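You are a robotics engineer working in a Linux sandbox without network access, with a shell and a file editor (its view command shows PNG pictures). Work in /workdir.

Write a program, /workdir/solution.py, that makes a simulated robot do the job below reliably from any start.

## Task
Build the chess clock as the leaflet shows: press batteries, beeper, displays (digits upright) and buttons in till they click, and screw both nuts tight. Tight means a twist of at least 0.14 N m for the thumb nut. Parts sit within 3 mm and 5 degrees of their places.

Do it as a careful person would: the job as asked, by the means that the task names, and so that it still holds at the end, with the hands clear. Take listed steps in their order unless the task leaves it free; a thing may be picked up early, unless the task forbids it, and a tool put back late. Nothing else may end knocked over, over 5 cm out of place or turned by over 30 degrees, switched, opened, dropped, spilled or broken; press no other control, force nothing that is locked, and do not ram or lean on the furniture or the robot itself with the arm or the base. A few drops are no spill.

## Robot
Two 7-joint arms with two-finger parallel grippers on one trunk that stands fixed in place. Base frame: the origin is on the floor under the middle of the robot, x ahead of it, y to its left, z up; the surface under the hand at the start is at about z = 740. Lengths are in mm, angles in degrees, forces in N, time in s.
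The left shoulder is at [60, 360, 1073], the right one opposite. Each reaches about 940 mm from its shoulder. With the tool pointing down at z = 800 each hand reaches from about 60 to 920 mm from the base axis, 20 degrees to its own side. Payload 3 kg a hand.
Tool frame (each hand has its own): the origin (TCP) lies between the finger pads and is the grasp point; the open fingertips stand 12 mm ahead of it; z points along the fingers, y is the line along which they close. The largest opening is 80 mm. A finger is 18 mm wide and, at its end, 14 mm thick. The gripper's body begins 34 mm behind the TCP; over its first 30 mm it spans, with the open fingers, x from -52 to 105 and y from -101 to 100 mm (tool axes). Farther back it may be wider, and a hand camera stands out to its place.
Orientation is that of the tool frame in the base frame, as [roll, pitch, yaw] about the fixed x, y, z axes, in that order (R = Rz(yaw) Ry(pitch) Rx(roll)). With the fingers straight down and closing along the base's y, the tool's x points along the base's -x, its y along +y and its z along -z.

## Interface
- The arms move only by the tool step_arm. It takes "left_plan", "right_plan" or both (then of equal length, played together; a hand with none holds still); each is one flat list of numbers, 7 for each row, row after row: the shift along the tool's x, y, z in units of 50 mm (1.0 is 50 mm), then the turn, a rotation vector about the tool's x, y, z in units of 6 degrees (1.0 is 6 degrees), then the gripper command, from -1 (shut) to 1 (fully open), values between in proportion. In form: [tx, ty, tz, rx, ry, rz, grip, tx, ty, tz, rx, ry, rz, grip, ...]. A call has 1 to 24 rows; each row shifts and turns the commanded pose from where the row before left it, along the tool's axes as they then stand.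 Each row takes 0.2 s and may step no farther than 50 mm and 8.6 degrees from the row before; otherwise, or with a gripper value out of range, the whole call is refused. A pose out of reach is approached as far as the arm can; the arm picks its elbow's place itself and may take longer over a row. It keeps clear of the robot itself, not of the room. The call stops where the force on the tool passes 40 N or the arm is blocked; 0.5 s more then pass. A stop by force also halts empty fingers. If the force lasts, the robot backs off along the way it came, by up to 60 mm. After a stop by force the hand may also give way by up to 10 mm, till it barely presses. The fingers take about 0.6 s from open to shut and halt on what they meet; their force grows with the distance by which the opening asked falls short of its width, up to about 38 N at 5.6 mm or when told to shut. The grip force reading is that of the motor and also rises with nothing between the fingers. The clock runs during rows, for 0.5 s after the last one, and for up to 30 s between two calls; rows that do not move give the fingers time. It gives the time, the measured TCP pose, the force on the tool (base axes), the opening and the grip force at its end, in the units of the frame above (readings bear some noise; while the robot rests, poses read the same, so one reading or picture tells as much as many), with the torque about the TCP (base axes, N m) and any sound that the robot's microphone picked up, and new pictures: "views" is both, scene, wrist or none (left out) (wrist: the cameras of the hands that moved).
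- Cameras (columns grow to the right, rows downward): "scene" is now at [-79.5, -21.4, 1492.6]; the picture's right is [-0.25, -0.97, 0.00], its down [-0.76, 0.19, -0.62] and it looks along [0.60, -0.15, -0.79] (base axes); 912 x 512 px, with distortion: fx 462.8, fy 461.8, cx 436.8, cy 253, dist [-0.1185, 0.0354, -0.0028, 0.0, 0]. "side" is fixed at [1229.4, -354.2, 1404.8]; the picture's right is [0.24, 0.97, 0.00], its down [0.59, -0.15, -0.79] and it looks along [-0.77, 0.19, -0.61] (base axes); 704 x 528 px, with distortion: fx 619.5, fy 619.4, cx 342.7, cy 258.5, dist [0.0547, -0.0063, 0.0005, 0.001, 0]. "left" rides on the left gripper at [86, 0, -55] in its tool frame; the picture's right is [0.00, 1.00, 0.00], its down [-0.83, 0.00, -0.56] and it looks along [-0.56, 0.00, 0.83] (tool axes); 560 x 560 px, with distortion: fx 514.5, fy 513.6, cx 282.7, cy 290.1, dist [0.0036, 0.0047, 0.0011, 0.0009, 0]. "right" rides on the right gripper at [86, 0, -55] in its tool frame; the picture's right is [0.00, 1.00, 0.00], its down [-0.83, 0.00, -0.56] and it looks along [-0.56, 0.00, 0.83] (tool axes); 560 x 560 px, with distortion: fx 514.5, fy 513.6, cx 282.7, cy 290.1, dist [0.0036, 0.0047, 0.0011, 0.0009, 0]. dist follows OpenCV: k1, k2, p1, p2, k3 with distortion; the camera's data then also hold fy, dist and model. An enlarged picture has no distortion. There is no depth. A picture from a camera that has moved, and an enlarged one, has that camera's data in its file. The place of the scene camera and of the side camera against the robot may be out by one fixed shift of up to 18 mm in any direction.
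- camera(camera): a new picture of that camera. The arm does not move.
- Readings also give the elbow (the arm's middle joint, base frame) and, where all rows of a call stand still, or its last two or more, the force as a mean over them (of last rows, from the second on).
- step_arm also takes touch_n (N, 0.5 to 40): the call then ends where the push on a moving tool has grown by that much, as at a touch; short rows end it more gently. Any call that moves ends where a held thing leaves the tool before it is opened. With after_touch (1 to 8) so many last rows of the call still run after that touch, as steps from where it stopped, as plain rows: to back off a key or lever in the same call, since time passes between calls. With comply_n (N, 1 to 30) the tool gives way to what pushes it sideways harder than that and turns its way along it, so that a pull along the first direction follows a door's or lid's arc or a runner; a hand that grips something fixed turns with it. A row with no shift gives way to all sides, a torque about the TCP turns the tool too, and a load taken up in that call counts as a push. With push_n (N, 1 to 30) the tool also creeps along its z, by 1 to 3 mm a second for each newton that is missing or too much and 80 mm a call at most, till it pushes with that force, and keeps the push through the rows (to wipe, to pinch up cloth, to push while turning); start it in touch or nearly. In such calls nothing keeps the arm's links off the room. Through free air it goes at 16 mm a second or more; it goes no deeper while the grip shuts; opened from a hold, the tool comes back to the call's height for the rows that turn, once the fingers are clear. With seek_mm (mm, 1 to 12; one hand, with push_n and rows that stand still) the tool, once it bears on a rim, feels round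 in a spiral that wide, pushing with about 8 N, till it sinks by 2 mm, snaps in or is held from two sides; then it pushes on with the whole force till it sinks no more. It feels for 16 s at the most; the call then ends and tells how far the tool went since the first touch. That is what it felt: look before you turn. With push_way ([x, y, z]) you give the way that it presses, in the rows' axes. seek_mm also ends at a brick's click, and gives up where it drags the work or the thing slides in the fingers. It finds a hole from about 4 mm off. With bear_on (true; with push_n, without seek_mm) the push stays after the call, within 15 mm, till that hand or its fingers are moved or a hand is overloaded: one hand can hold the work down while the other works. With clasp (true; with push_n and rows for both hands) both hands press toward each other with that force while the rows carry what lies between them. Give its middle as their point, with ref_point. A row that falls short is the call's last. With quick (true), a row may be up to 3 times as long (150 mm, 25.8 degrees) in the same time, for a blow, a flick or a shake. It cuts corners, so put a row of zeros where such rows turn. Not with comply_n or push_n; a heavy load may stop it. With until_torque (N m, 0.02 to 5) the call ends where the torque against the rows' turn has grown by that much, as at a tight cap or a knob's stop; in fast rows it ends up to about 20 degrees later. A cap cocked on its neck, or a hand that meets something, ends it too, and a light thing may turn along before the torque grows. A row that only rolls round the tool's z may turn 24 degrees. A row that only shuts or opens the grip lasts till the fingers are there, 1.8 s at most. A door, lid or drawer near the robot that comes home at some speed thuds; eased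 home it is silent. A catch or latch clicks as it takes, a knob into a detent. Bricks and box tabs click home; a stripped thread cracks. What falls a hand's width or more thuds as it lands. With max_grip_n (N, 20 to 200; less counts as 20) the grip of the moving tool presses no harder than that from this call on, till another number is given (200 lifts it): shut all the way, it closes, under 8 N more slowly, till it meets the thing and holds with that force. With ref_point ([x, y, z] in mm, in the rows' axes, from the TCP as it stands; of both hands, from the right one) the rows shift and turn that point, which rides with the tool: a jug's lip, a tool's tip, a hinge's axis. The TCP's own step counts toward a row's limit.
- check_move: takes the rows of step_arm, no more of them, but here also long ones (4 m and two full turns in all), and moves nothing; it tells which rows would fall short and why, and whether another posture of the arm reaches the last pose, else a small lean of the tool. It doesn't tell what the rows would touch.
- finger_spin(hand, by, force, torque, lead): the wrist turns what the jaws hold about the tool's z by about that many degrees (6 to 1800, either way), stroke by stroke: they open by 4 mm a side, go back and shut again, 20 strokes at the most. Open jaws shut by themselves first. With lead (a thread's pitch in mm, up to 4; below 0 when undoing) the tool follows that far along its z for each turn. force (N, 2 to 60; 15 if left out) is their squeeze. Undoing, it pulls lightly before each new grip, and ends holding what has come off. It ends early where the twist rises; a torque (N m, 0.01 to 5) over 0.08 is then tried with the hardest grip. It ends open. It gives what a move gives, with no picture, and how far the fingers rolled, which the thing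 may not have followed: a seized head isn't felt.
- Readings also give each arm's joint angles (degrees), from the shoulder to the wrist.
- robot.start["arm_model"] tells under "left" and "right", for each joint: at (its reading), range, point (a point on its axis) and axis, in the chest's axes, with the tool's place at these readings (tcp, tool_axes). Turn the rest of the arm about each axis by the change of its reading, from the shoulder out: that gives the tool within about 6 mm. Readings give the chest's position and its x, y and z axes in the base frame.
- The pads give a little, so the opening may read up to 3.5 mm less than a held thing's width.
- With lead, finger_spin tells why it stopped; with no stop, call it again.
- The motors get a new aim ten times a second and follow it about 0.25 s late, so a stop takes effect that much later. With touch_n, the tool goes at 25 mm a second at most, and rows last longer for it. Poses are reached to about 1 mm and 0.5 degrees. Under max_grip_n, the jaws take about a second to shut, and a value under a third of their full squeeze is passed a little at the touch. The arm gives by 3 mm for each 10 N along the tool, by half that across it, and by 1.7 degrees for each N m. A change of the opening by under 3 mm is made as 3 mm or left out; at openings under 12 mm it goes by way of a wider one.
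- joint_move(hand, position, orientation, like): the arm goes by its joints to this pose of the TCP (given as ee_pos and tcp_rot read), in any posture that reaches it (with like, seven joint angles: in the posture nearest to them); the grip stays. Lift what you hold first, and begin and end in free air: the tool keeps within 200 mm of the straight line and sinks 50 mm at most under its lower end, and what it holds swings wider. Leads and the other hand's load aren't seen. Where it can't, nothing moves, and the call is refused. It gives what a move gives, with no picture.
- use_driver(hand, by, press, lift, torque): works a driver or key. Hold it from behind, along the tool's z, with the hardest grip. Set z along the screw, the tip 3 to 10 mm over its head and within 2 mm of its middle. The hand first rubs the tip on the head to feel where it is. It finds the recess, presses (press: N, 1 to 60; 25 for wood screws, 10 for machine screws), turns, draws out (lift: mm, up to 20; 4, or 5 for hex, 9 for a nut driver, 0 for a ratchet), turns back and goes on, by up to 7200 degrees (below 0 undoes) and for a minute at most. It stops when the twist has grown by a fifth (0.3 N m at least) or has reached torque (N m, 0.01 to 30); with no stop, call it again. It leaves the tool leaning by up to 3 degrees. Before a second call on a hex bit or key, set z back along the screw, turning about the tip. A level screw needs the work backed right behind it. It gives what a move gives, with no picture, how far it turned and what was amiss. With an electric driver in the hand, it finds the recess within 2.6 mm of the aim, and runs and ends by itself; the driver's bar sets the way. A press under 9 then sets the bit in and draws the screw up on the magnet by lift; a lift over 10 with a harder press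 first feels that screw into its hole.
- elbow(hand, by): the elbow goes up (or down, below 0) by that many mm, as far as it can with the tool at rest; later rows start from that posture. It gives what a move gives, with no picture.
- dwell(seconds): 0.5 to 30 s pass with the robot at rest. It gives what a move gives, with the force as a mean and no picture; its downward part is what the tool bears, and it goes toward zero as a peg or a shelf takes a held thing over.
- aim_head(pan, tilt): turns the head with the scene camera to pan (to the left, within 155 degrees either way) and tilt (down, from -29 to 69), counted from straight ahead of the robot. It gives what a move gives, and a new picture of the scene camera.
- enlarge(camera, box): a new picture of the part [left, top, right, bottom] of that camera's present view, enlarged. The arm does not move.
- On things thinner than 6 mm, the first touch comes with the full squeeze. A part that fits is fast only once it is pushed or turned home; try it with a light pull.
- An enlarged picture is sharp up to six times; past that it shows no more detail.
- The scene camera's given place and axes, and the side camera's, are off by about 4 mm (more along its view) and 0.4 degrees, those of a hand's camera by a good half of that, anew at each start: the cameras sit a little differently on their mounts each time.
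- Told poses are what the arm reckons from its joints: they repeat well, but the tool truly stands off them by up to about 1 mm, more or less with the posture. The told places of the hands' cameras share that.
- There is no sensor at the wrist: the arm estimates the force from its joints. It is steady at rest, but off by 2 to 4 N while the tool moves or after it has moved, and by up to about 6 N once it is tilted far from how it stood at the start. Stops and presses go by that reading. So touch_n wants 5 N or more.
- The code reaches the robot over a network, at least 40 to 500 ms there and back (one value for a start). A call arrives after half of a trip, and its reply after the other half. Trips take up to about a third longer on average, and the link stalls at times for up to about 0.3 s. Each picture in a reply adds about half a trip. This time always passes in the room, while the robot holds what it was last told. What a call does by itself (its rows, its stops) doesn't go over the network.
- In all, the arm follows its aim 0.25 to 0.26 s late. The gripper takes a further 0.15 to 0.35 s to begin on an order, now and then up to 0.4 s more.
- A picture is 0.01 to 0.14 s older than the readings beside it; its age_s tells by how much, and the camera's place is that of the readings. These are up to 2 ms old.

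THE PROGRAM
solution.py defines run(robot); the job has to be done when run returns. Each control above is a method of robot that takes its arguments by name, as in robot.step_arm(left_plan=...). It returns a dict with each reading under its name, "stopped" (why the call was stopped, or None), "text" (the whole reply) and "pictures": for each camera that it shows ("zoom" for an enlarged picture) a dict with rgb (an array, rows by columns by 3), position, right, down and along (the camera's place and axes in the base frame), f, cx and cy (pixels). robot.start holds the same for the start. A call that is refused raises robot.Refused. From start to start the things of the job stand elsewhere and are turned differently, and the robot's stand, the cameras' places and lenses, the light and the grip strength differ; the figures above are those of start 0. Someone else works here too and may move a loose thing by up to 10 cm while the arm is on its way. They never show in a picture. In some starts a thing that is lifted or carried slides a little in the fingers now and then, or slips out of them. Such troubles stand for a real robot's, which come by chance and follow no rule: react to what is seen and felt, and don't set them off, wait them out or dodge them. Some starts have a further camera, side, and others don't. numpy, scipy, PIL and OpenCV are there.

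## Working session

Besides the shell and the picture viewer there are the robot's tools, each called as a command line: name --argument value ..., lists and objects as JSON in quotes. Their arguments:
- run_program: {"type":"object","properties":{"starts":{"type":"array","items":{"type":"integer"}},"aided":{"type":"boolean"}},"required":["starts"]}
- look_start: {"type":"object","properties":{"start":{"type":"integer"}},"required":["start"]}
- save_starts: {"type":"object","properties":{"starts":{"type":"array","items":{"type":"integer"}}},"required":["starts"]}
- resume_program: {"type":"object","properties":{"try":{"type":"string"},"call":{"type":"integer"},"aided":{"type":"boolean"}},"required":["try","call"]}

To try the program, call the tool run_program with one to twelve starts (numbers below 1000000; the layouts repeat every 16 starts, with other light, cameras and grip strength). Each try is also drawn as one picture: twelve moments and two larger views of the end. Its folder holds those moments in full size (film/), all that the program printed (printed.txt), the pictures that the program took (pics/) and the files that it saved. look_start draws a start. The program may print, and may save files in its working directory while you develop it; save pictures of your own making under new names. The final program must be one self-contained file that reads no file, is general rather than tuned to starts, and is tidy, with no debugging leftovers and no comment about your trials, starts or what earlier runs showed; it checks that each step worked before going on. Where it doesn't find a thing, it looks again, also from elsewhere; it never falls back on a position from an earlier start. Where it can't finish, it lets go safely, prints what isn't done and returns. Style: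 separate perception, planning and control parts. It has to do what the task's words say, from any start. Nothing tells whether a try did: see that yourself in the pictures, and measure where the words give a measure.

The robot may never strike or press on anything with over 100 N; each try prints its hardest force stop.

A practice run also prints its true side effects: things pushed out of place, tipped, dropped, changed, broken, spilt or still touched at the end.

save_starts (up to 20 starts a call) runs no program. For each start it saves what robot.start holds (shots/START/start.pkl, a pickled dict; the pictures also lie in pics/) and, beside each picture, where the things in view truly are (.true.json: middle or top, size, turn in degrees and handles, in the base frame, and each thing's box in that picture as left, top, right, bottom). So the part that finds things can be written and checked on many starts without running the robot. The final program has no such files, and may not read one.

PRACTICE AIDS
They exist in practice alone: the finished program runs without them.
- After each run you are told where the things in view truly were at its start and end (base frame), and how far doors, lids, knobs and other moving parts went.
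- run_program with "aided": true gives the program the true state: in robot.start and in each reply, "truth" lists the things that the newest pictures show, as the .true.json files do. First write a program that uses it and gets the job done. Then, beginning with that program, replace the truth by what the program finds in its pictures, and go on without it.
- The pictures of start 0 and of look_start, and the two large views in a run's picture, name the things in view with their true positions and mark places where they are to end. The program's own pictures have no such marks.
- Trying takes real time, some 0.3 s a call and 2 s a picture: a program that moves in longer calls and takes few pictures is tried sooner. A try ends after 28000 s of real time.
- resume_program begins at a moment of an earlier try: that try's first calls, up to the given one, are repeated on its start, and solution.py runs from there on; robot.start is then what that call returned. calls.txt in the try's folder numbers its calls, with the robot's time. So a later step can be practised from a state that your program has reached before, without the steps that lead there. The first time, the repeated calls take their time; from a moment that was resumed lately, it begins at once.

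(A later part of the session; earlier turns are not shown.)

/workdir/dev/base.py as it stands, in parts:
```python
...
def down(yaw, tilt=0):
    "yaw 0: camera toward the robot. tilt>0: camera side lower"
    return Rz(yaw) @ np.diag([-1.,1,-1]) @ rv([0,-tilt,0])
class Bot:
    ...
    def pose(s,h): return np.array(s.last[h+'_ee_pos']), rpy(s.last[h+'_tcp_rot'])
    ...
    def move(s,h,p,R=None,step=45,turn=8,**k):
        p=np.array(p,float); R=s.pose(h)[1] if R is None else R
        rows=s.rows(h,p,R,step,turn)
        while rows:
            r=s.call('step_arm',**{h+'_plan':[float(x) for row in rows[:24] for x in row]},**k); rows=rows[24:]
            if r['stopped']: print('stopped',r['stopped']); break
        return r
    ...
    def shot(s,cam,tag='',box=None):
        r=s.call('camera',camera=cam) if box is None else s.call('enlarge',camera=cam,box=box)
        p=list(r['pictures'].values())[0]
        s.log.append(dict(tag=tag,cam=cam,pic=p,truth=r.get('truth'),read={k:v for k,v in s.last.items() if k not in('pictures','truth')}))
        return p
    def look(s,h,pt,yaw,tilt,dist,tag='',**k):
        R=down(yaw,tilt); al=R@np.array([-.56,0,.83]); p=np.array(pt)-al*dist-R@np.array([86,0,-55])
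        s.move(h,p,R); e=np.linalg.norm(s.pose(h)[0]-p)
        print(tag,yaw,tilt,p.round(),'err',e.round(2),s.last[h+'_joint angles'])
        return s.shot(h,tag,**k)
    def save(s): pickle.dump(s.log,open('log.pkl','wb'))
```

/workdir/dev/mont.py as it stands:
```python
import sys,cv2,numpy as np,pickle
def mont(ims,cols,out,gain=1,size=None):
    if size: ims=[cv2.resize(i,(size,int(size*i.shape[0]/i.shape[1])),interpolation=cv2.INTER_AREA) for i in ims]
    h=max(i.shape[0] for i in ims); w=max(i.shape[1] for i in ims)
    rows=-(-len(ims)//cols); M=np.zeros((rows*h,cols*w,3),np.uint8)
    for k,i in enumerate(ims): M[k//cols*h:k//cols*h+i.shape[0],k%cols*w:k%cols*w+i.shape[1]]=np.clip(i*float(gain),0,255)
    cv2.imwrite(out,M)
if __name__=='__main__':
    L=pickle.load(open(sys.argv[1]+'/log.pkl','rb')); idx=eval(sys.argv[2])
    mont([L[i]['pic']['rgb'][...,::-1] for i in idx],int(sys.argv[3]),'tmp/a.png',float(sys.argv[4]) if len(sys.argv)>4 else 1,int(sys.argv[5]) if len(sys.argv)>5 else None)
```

View /workdir/tmp/a.png

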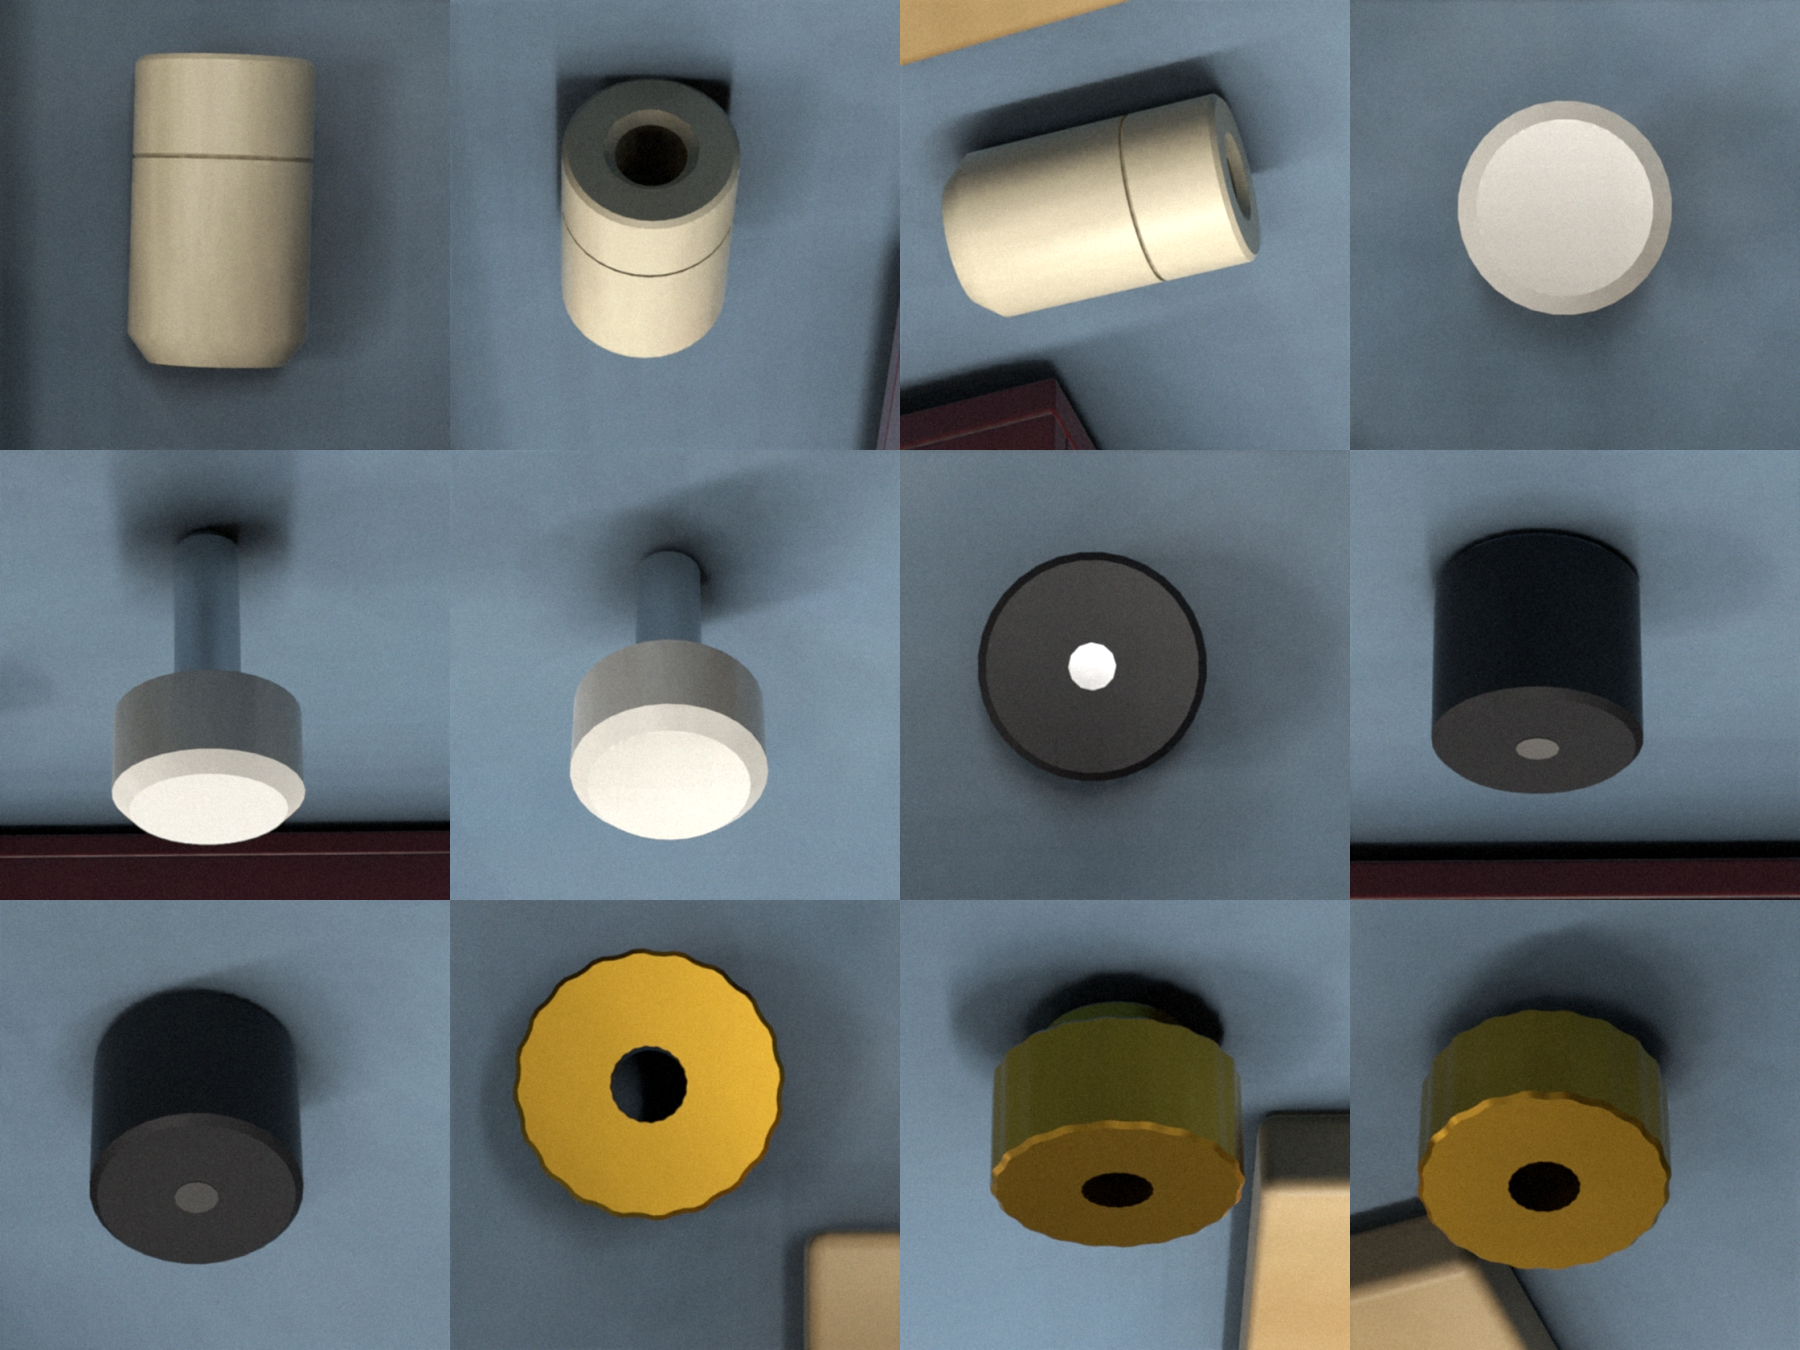

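```bash
cd /workdir; python3 dev/mont.py runs/004_start4 "range(12,27)" 5 1.2 380
```

```text
(no output)
```

View /workdir/tmp/a.png

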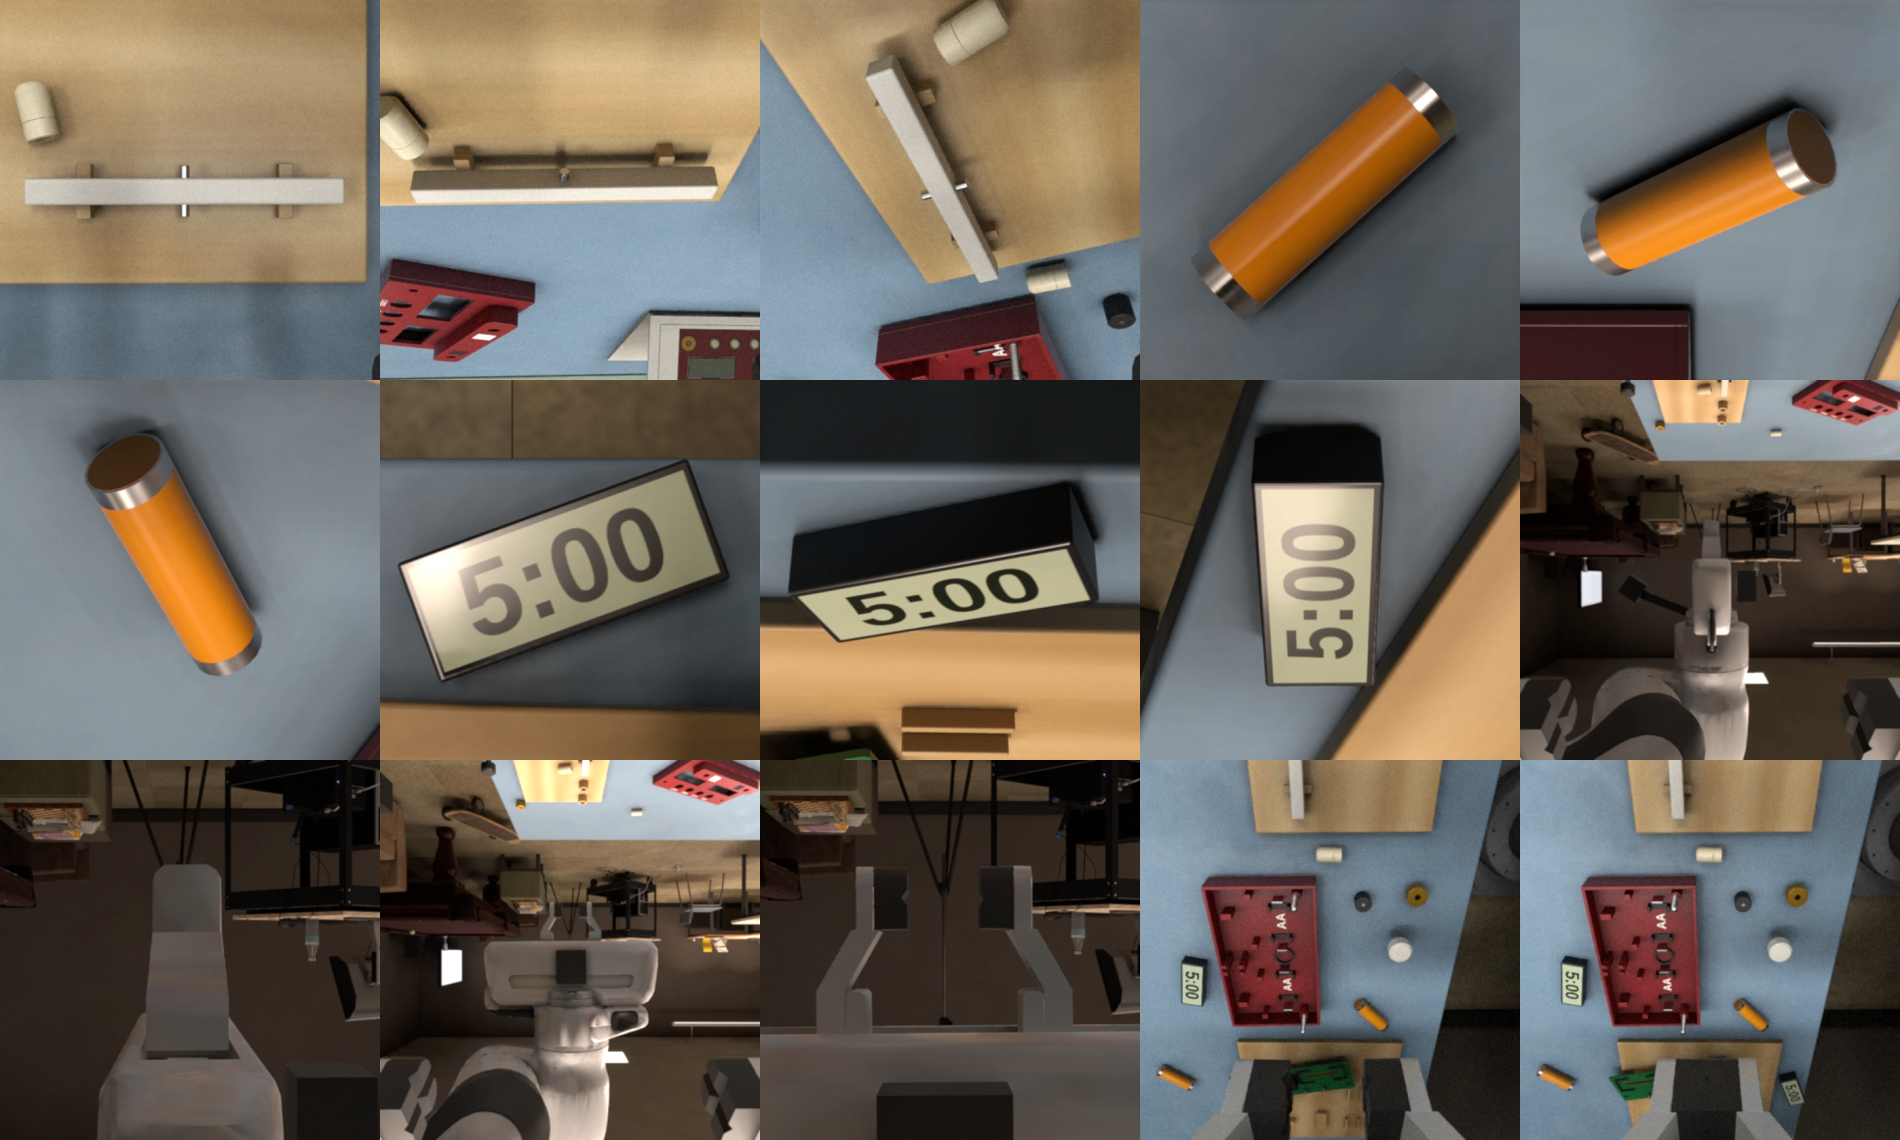

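```bash
cd /workdir; mkdir -p src; cat > src/10_geometry.py <<'E'
# ======================================================================================
# Geometry
# ======================================================================================

X_AXIS, Y_AXIS, Z_AXIS = np.eye(3)


def unit(v):
    v = np.asarray(v, float)
    return v / np.maximum(np.linalg.norm(v, axis=-1, keepdims=True), 1e-9)


def turn(rotvec):
    """Rotation matrix of a rotation vector in degrees."""
    return Rotation.from_rotvec(np.asarray(rotvec, float), degrees=True).as_matrix()


def turn_of(rot):
    """Rotation vector, in degrees, of a rotation matrix."""
    return Rotation.from_matrix(rot).as_rotvec(degrees=True)


def angle_between(a, b):
    return float(np.degrees(np.arccos(np.clip(unit(a) @ unit(b), -1.0, 1.0))))


def wrap(angle, period=360.0):
    return (angle + period / 2) % period - period / 2


def heading(v):
    return float(np.degrees(np.arctan2(v[1], v[0])))


def level(angle):
    """Horizontal unit vector with the given heading."""
    return np.array([np.cos(np.radians(angle)), np.sin(np.radians(angle)), 0.0])


def shortest_turn(a, b):
    """The smallest rotation that takes direction a to direction b."""
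    axis = np.cross(unit(a), unit(b))
    if np.linalg.norm(axis) < 1e-9:
        axis = np.cross(a, X_AXIS if abs(unit(a)[0]) < 0.9 else Y_AXIS)
    return turn(unit(axis) * angle_between(a, b))


class Pose:
    """A rigid transform: position p and rotation matrix R."""

    def __init__(self, p=(0, 0, 0), rot=None):
        self.p = np.array(p, float)
        self.R = np.eye(3) if rot is None else np.array(rot, float)

    def __matmul__(self, other):
        return Pose(self.R @ other.p + self.p, self.R @ other.R)

    def __call__(self, points):
        return np.asarray(points, float) @ self.R.T + self.p

    def __repr__(self):
        return f"at {np.round(self.p, 1)}, turned {self.yaw:.1f}, tilted {self.tilt:.1f}"

    def inverse(self):
        return Pose(-self.R.T @ self.p, self.R.T)

    def shifted(self, shift):
        return Pose(self.p + np.asarray(shift, float), self.R)

    def lifted(self, height):
        return self.shifted([0, 0, height])

    def advanced(self, distance):
        """Shifted along its own z."""
        return self.shifted(self.R[:, 2] * distance)

    def nudged(self, step):
        """Shifted by step[:3] and turned about its own origin by step[3:] (outer axes)."""
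        return Pose(self.p + step[:3], turn(step[3:]) @ self.R)

    def offset_from(self, other):
        """The step for which other.nudged(step) is this pose."""
        return np.r_[self.p - other.p, turn_of(self.R @ other.R.T)]

    def towards(self, other, share):
        return self.nudged(other.offset_from(self) * share)

    @property
    def yaw(self):
        return heading(self.R[:, 0])

    @property
    def tilt(self):
        return angle_between(self.R[:, 2], Z_AXIS)


def flat_pose(p, yaw):
    return Pose(p, turn([0, 0, yaw]))


def tool_axes(yaw, lean=0.0):
    """Fingers down. At yaw 0 the hand camera is nearest the robot; lean raises the camera."""
    return turn([0, 0, yaw]) @ np.diag([-1.0, 1.0, -1.0]) @ turn([0, lean, 0])


E
cat > dev/rect.py <<'E'
import sys,pickle,cv2,numpy as np
def rect(pic,origin,yaw,z,w,h,s):
    c,sn=np.cos(np.radians(yaw)),np.sin(np.radians(yaw))
    X,Y=np.meshgrid((np.arange(w*s)+.5)/s-w/2, h/2-(np.arange(h*s)+.5)/s)
    P=np.stack([origin[0]+c*X-sn*Y,origin[1]+sn*X+c*Y,X*0+z],-1)-pic['position']
    d=P@pic['along']; u=P@pic['right']/d*pic['f']+pic['cx']; v=P@pic['down']/d*pic['f']+pic['cy']
    im=cv2.remap(np.ascontiguousarray(pic['rgb'][...,::-1]),u.astype('f4'),v.astype('f4'),cv2.INTER_CUBIC)
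    return im
def grid(im,w,h,s,step=10):
    im=im.copy()
    for x in range(-(w//2//step)*step,w//2+1,step):
        u=int((x+w/2)*s); im[::4,min(u,im.shape[1]-1)]=(0,255,255); cv2.putText(im,str(x),(u+2,12),0,.4,(255,255,255))
    for y in range(-(h//2//step)*step,h//2+1,step):
        v=int((h/2-y)*s); im[min(v,im.shape[0]-1),::4]=(0,255,255); cv2.putText(im,str(y),(2,v-2),0,.4,(255,255,255))
    return im
E
cat dev/base.py > solution.py; cat >> solution.py <<'E'
def run(robot):
    b=Bot(robot); t0=time.time()
    T=robot.start['truth']
    def find(n,i=0): return [t for t in T if t['name']==n][i]
    def bx(s): return [283-s,290-s,283+s,290+s]
    def quad(h,tag):
        for x,y in ((150,200),(410,200),(150,380),(410,380)): b.shot(h,tag+'z',[x-140,y-140,x+140,y+140])
    b.move('left',[500,450,1000])
    for n,h in (('clock case','right'),('clock cover','right'),('circuit board','left')):
        t=find(n); c=np.array(t['centre']); c[2]=755
        if h=='left': b.move('right',[500,-400,1000],down(0))
        for yaw,tilt,d in ((0,-34,220),(0,0,220),(0,20,230),(80,0,230),(-80,0,230),(40,-34,230),(-40,-20,200)):
            b.look(h,c,yaw,tilt,d,n)
            if yaw==0 or yaw==80: quad(h,n)
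    print(time.time()-t0)
    b.save()
E
```

```text
(no output)
```

run_program --starts '[6]' --aided true

```text
start 6: the program ran to its end; ended at 65 s after 92 calls; force stops 0; side effects: none; picture: runs/005_start6/film.png
truly, at the start (base frame, mm): clock case middle [518.0, -144.0, 764.0], turned -76.0 degrees; circuit board middle [703.0, -155.0, 747.0], turned 83.0 degrees; rocker bar middle [539.0, -336.0, 760.0], turned -89.0 degrees; clock cover middle [649.0, -347.0, 754.0], turned -89.0 degrees; white plunger middle [478.0, -449.0, 766.0], turned -143.0 degrees; black plunger middle [500.0, -619.0, 758.0], turned 124.0 degrees; battery middle [665.0, -16.0, 747.0], turned 89.0 degrees; battery middle [402.0, -111.0, 747.0], turned -24.0 degrees; beeper middle [475.0, 115.0, 755.0], turned -39.0 degrees; clock display middle [407.0, -36.0, 747.0], turned 72.0 degrees; clock display middle [650.0, 180.0, 755.0], turned 36.0 degrees; push button middle [740.0, -338.0, 746.0], turned 143.0 degrees; push button middle [625.0, -167.0, 746.0], turned 57.0 degrees; push button middle [415.0, -189.0, 746.0], turned 172.0 degrees; push button middle [639.0, -492.0, 746.0], turned 179.0 degrees; thumb nut middle [501.0, -350.0, 755.0], turned 68.0 degrees
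truly, at the end (base frame, mm): clock case middle [518.0, -144.0, 764.0], turned -76.0 degrees; circuit board middle [703.0, -155.0, 747.0], turned 83.0 degrees; rocker bar middle [539.0, -336.0, 760.0], turned -89.0 degrees; clock cover middle [649.0, -347.0, 754.0], turned -89.0 degrees; white plunger middle [478.0, -449.0, 766.0], turned -143.0 degrees; black plunger middle [500.0, -619.0, 758.0], turned 124.0 degrees; battery middle [665.0, -16.0, 747.0], turned 89.0 degrees; battery middle [402.0, -111.0, 747.0], turned -24.0 degrees; beeper middle [475.0, 115.0, 755.0], turned -39.0 degrees; clock display middle [407.0, -36.0, 747.0], turned 72.0 degrees; clock display middle [650.0, 180.0, 755.0], turned 36.0 degrees; push button middle [740.0, -338.0, 746.0], turned 143.0 degrees; push button middle [625.0, -167.0, 746.0], turned 57.0 degrees; push button middle [415.0, -189.0, 746.0], turned 172.0 degrees; push button middle [639.0, -492.0, 746.0], turned 179.0 degrees; thumb nut middle [501.0, -350.0, 755.0], turned 68.0 degrees
clock case 0 -34 [ 559. -144.  882.] err 1.15 [4.9, 33.2, 17.0, 100.3, 2.8, 79.8, 20.5]
clock case 0 0 [ 481. -144.  883.] err 1.35 [8.7, 6.8, 17.9, 142.9, -3.8, 30.2, 29.9]
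clock case 0 20 [ 431. -144.  868.] err 1.11 [15.8, 2.9, 7.8, 154.7, -63.9, 9.4, 85.6]
clock case 80 0 [ 511. -186.  891.] err 0.37 [-0.3, 7.2, 21.0, 140.6, -5.1, 32.8, -55.3]
clock case -80 0 [ 511. -102.  891.] err 0.98 [22.4, 11.7, 7.3, 133.5, -2.6, 34.8, 112.3]
clock case 40 -34 [ 549. -118.  892.] err 0.45 [13.6, 33.6, 17.6, 97.5, -14.6, 84.7, -3.1]
clock case -40 -20 [ 528. -153.  868.] err 0.69 [8.0, 17.9, 11.7, 127.2, 18.6, 47.3, 45.7]
clock cover 0 -34 [ 690. -347.  882.] err 1.33 [-2.8, 50.3, 5.9, 68.1, -3.2, 95.6, 2.5]
clock cover 0 0 [ 612. -347.  883.] err 0.36 [-5.2, 17.1, 6.5, 126.9, -3.2, 36.2, 3.6]
clock cover 0 20 [ 562. -347.  868.] err 0.9 [0.3, 11.3, -0.8, 148.9, -11.8, -0.4, 11.6]
clock cover 80 0 [ 642. -389.  891.] err 1.24 [-32.2, 23.4, 29.9, 119.7, -17.5, 41.4, -71.0]
clock cover -80 0 [ 642. -305.  891.] err 1.12 [1.1, 20.5, 4.3, 119.9, -2.4, 39.6, 87.3]
clock cover 40 -34 [ 680. -321.  892.] err 0.29 [-4.0, 44.2, 17.8, 79.8, -27.2, 89.8, -20.3]
clock cover -40 -20 [ 659. -356.  868.] err 0.37 [-15.1, 32.6, 13.9, 102.6, 5.2, 61.2, 35.1]
circuit board 0 -34 [ 744. -155.  882.] err 165.9 [25.0, 70.7, 6.1, 26.8, 6.3, 105.0, 28.5]
circuit board 0 0 [ 666. -155.  883.] err 1.02 [39.9, 63.0, 0.9, 47.0, -1.0, 70.4, 41.0]
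circuit board 0 20 [ 616. -155.  868.] err 0.54 [51.8, 45.2, -9.1, 87.0, -13.7, 34.5, 56.3]
circuit board 80 0 [ 696. -197.  891.] err 31.0 [46.0, 75.6, -10.7, 25.1, 3.9, 77.2, 97.0]
circuit board -80 0 [ 696. -113.  891.] err 0.27 [31.0, 61.2, 11.6, 49.7, -11.1, 70.0, -39.5]
circuit board 40 -34 [ 734. -129.  892.] err 39.37 [34.0, 74.8, 9.4, 23.6, -7.9, 85.2, -32.2]
circuit board -40 -20 [ 713. -164.  868.] err 58.25 [34.0, 74.8, 9.4, 23.7, -7.9, 85.2, -32.2]
48.60803437232971
```

```bash
cd /workdir; cat > tmp/r.py <<'E'
import sys; sys.path.insert(0,'dev')
from rect import *
L=pickle.load(open('runs/005_start6/log.pkl','rb'))
print([(i,l['tag']) for i,l in enumerate(L) if l['tag'][-1]!='z'])
ims=[grid(rect(L[0]['pic'],(518,-144),-76,752,190,120,5),190,120,5),grid(rect(L[23]['pic'],(649,-347),-89,756,190,120,5),190,120,5),grid(rect(L[46]['pic'],(703,-155),83,742,190,120,5),190,120,5),grid(rect(L[10]['pic'],(518,-144),-76,743,190,120,5),190,120,5)]
cv2.imwrite('tmp/a.png',np.vstack([np.hstack(ims[:2]),np.hstack(ims[2:])]))
E
python3 tmp/r.py
```

```text
[(0, 'clock case'), (5, 'clock case'), (10, 'clock case'), (15, 'clock case'), (20, 'clock case'), (21, 'clock case'), (22, 'clock case'), (23, 'clock cover'), (28, 'clock cover'), (33, 'clock cover'), (38, 'clock cover'), (43, 'clock cover'), (44, 'clock cover'), (45, 'clock cover'), (46, 'circuit board'), (51, 'circuit board'), (56, 'circuit board'), (61, 'circuit board'), (66, 'circuit board'), (67, 'circuit board'), (68, 'circuit board')]
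```

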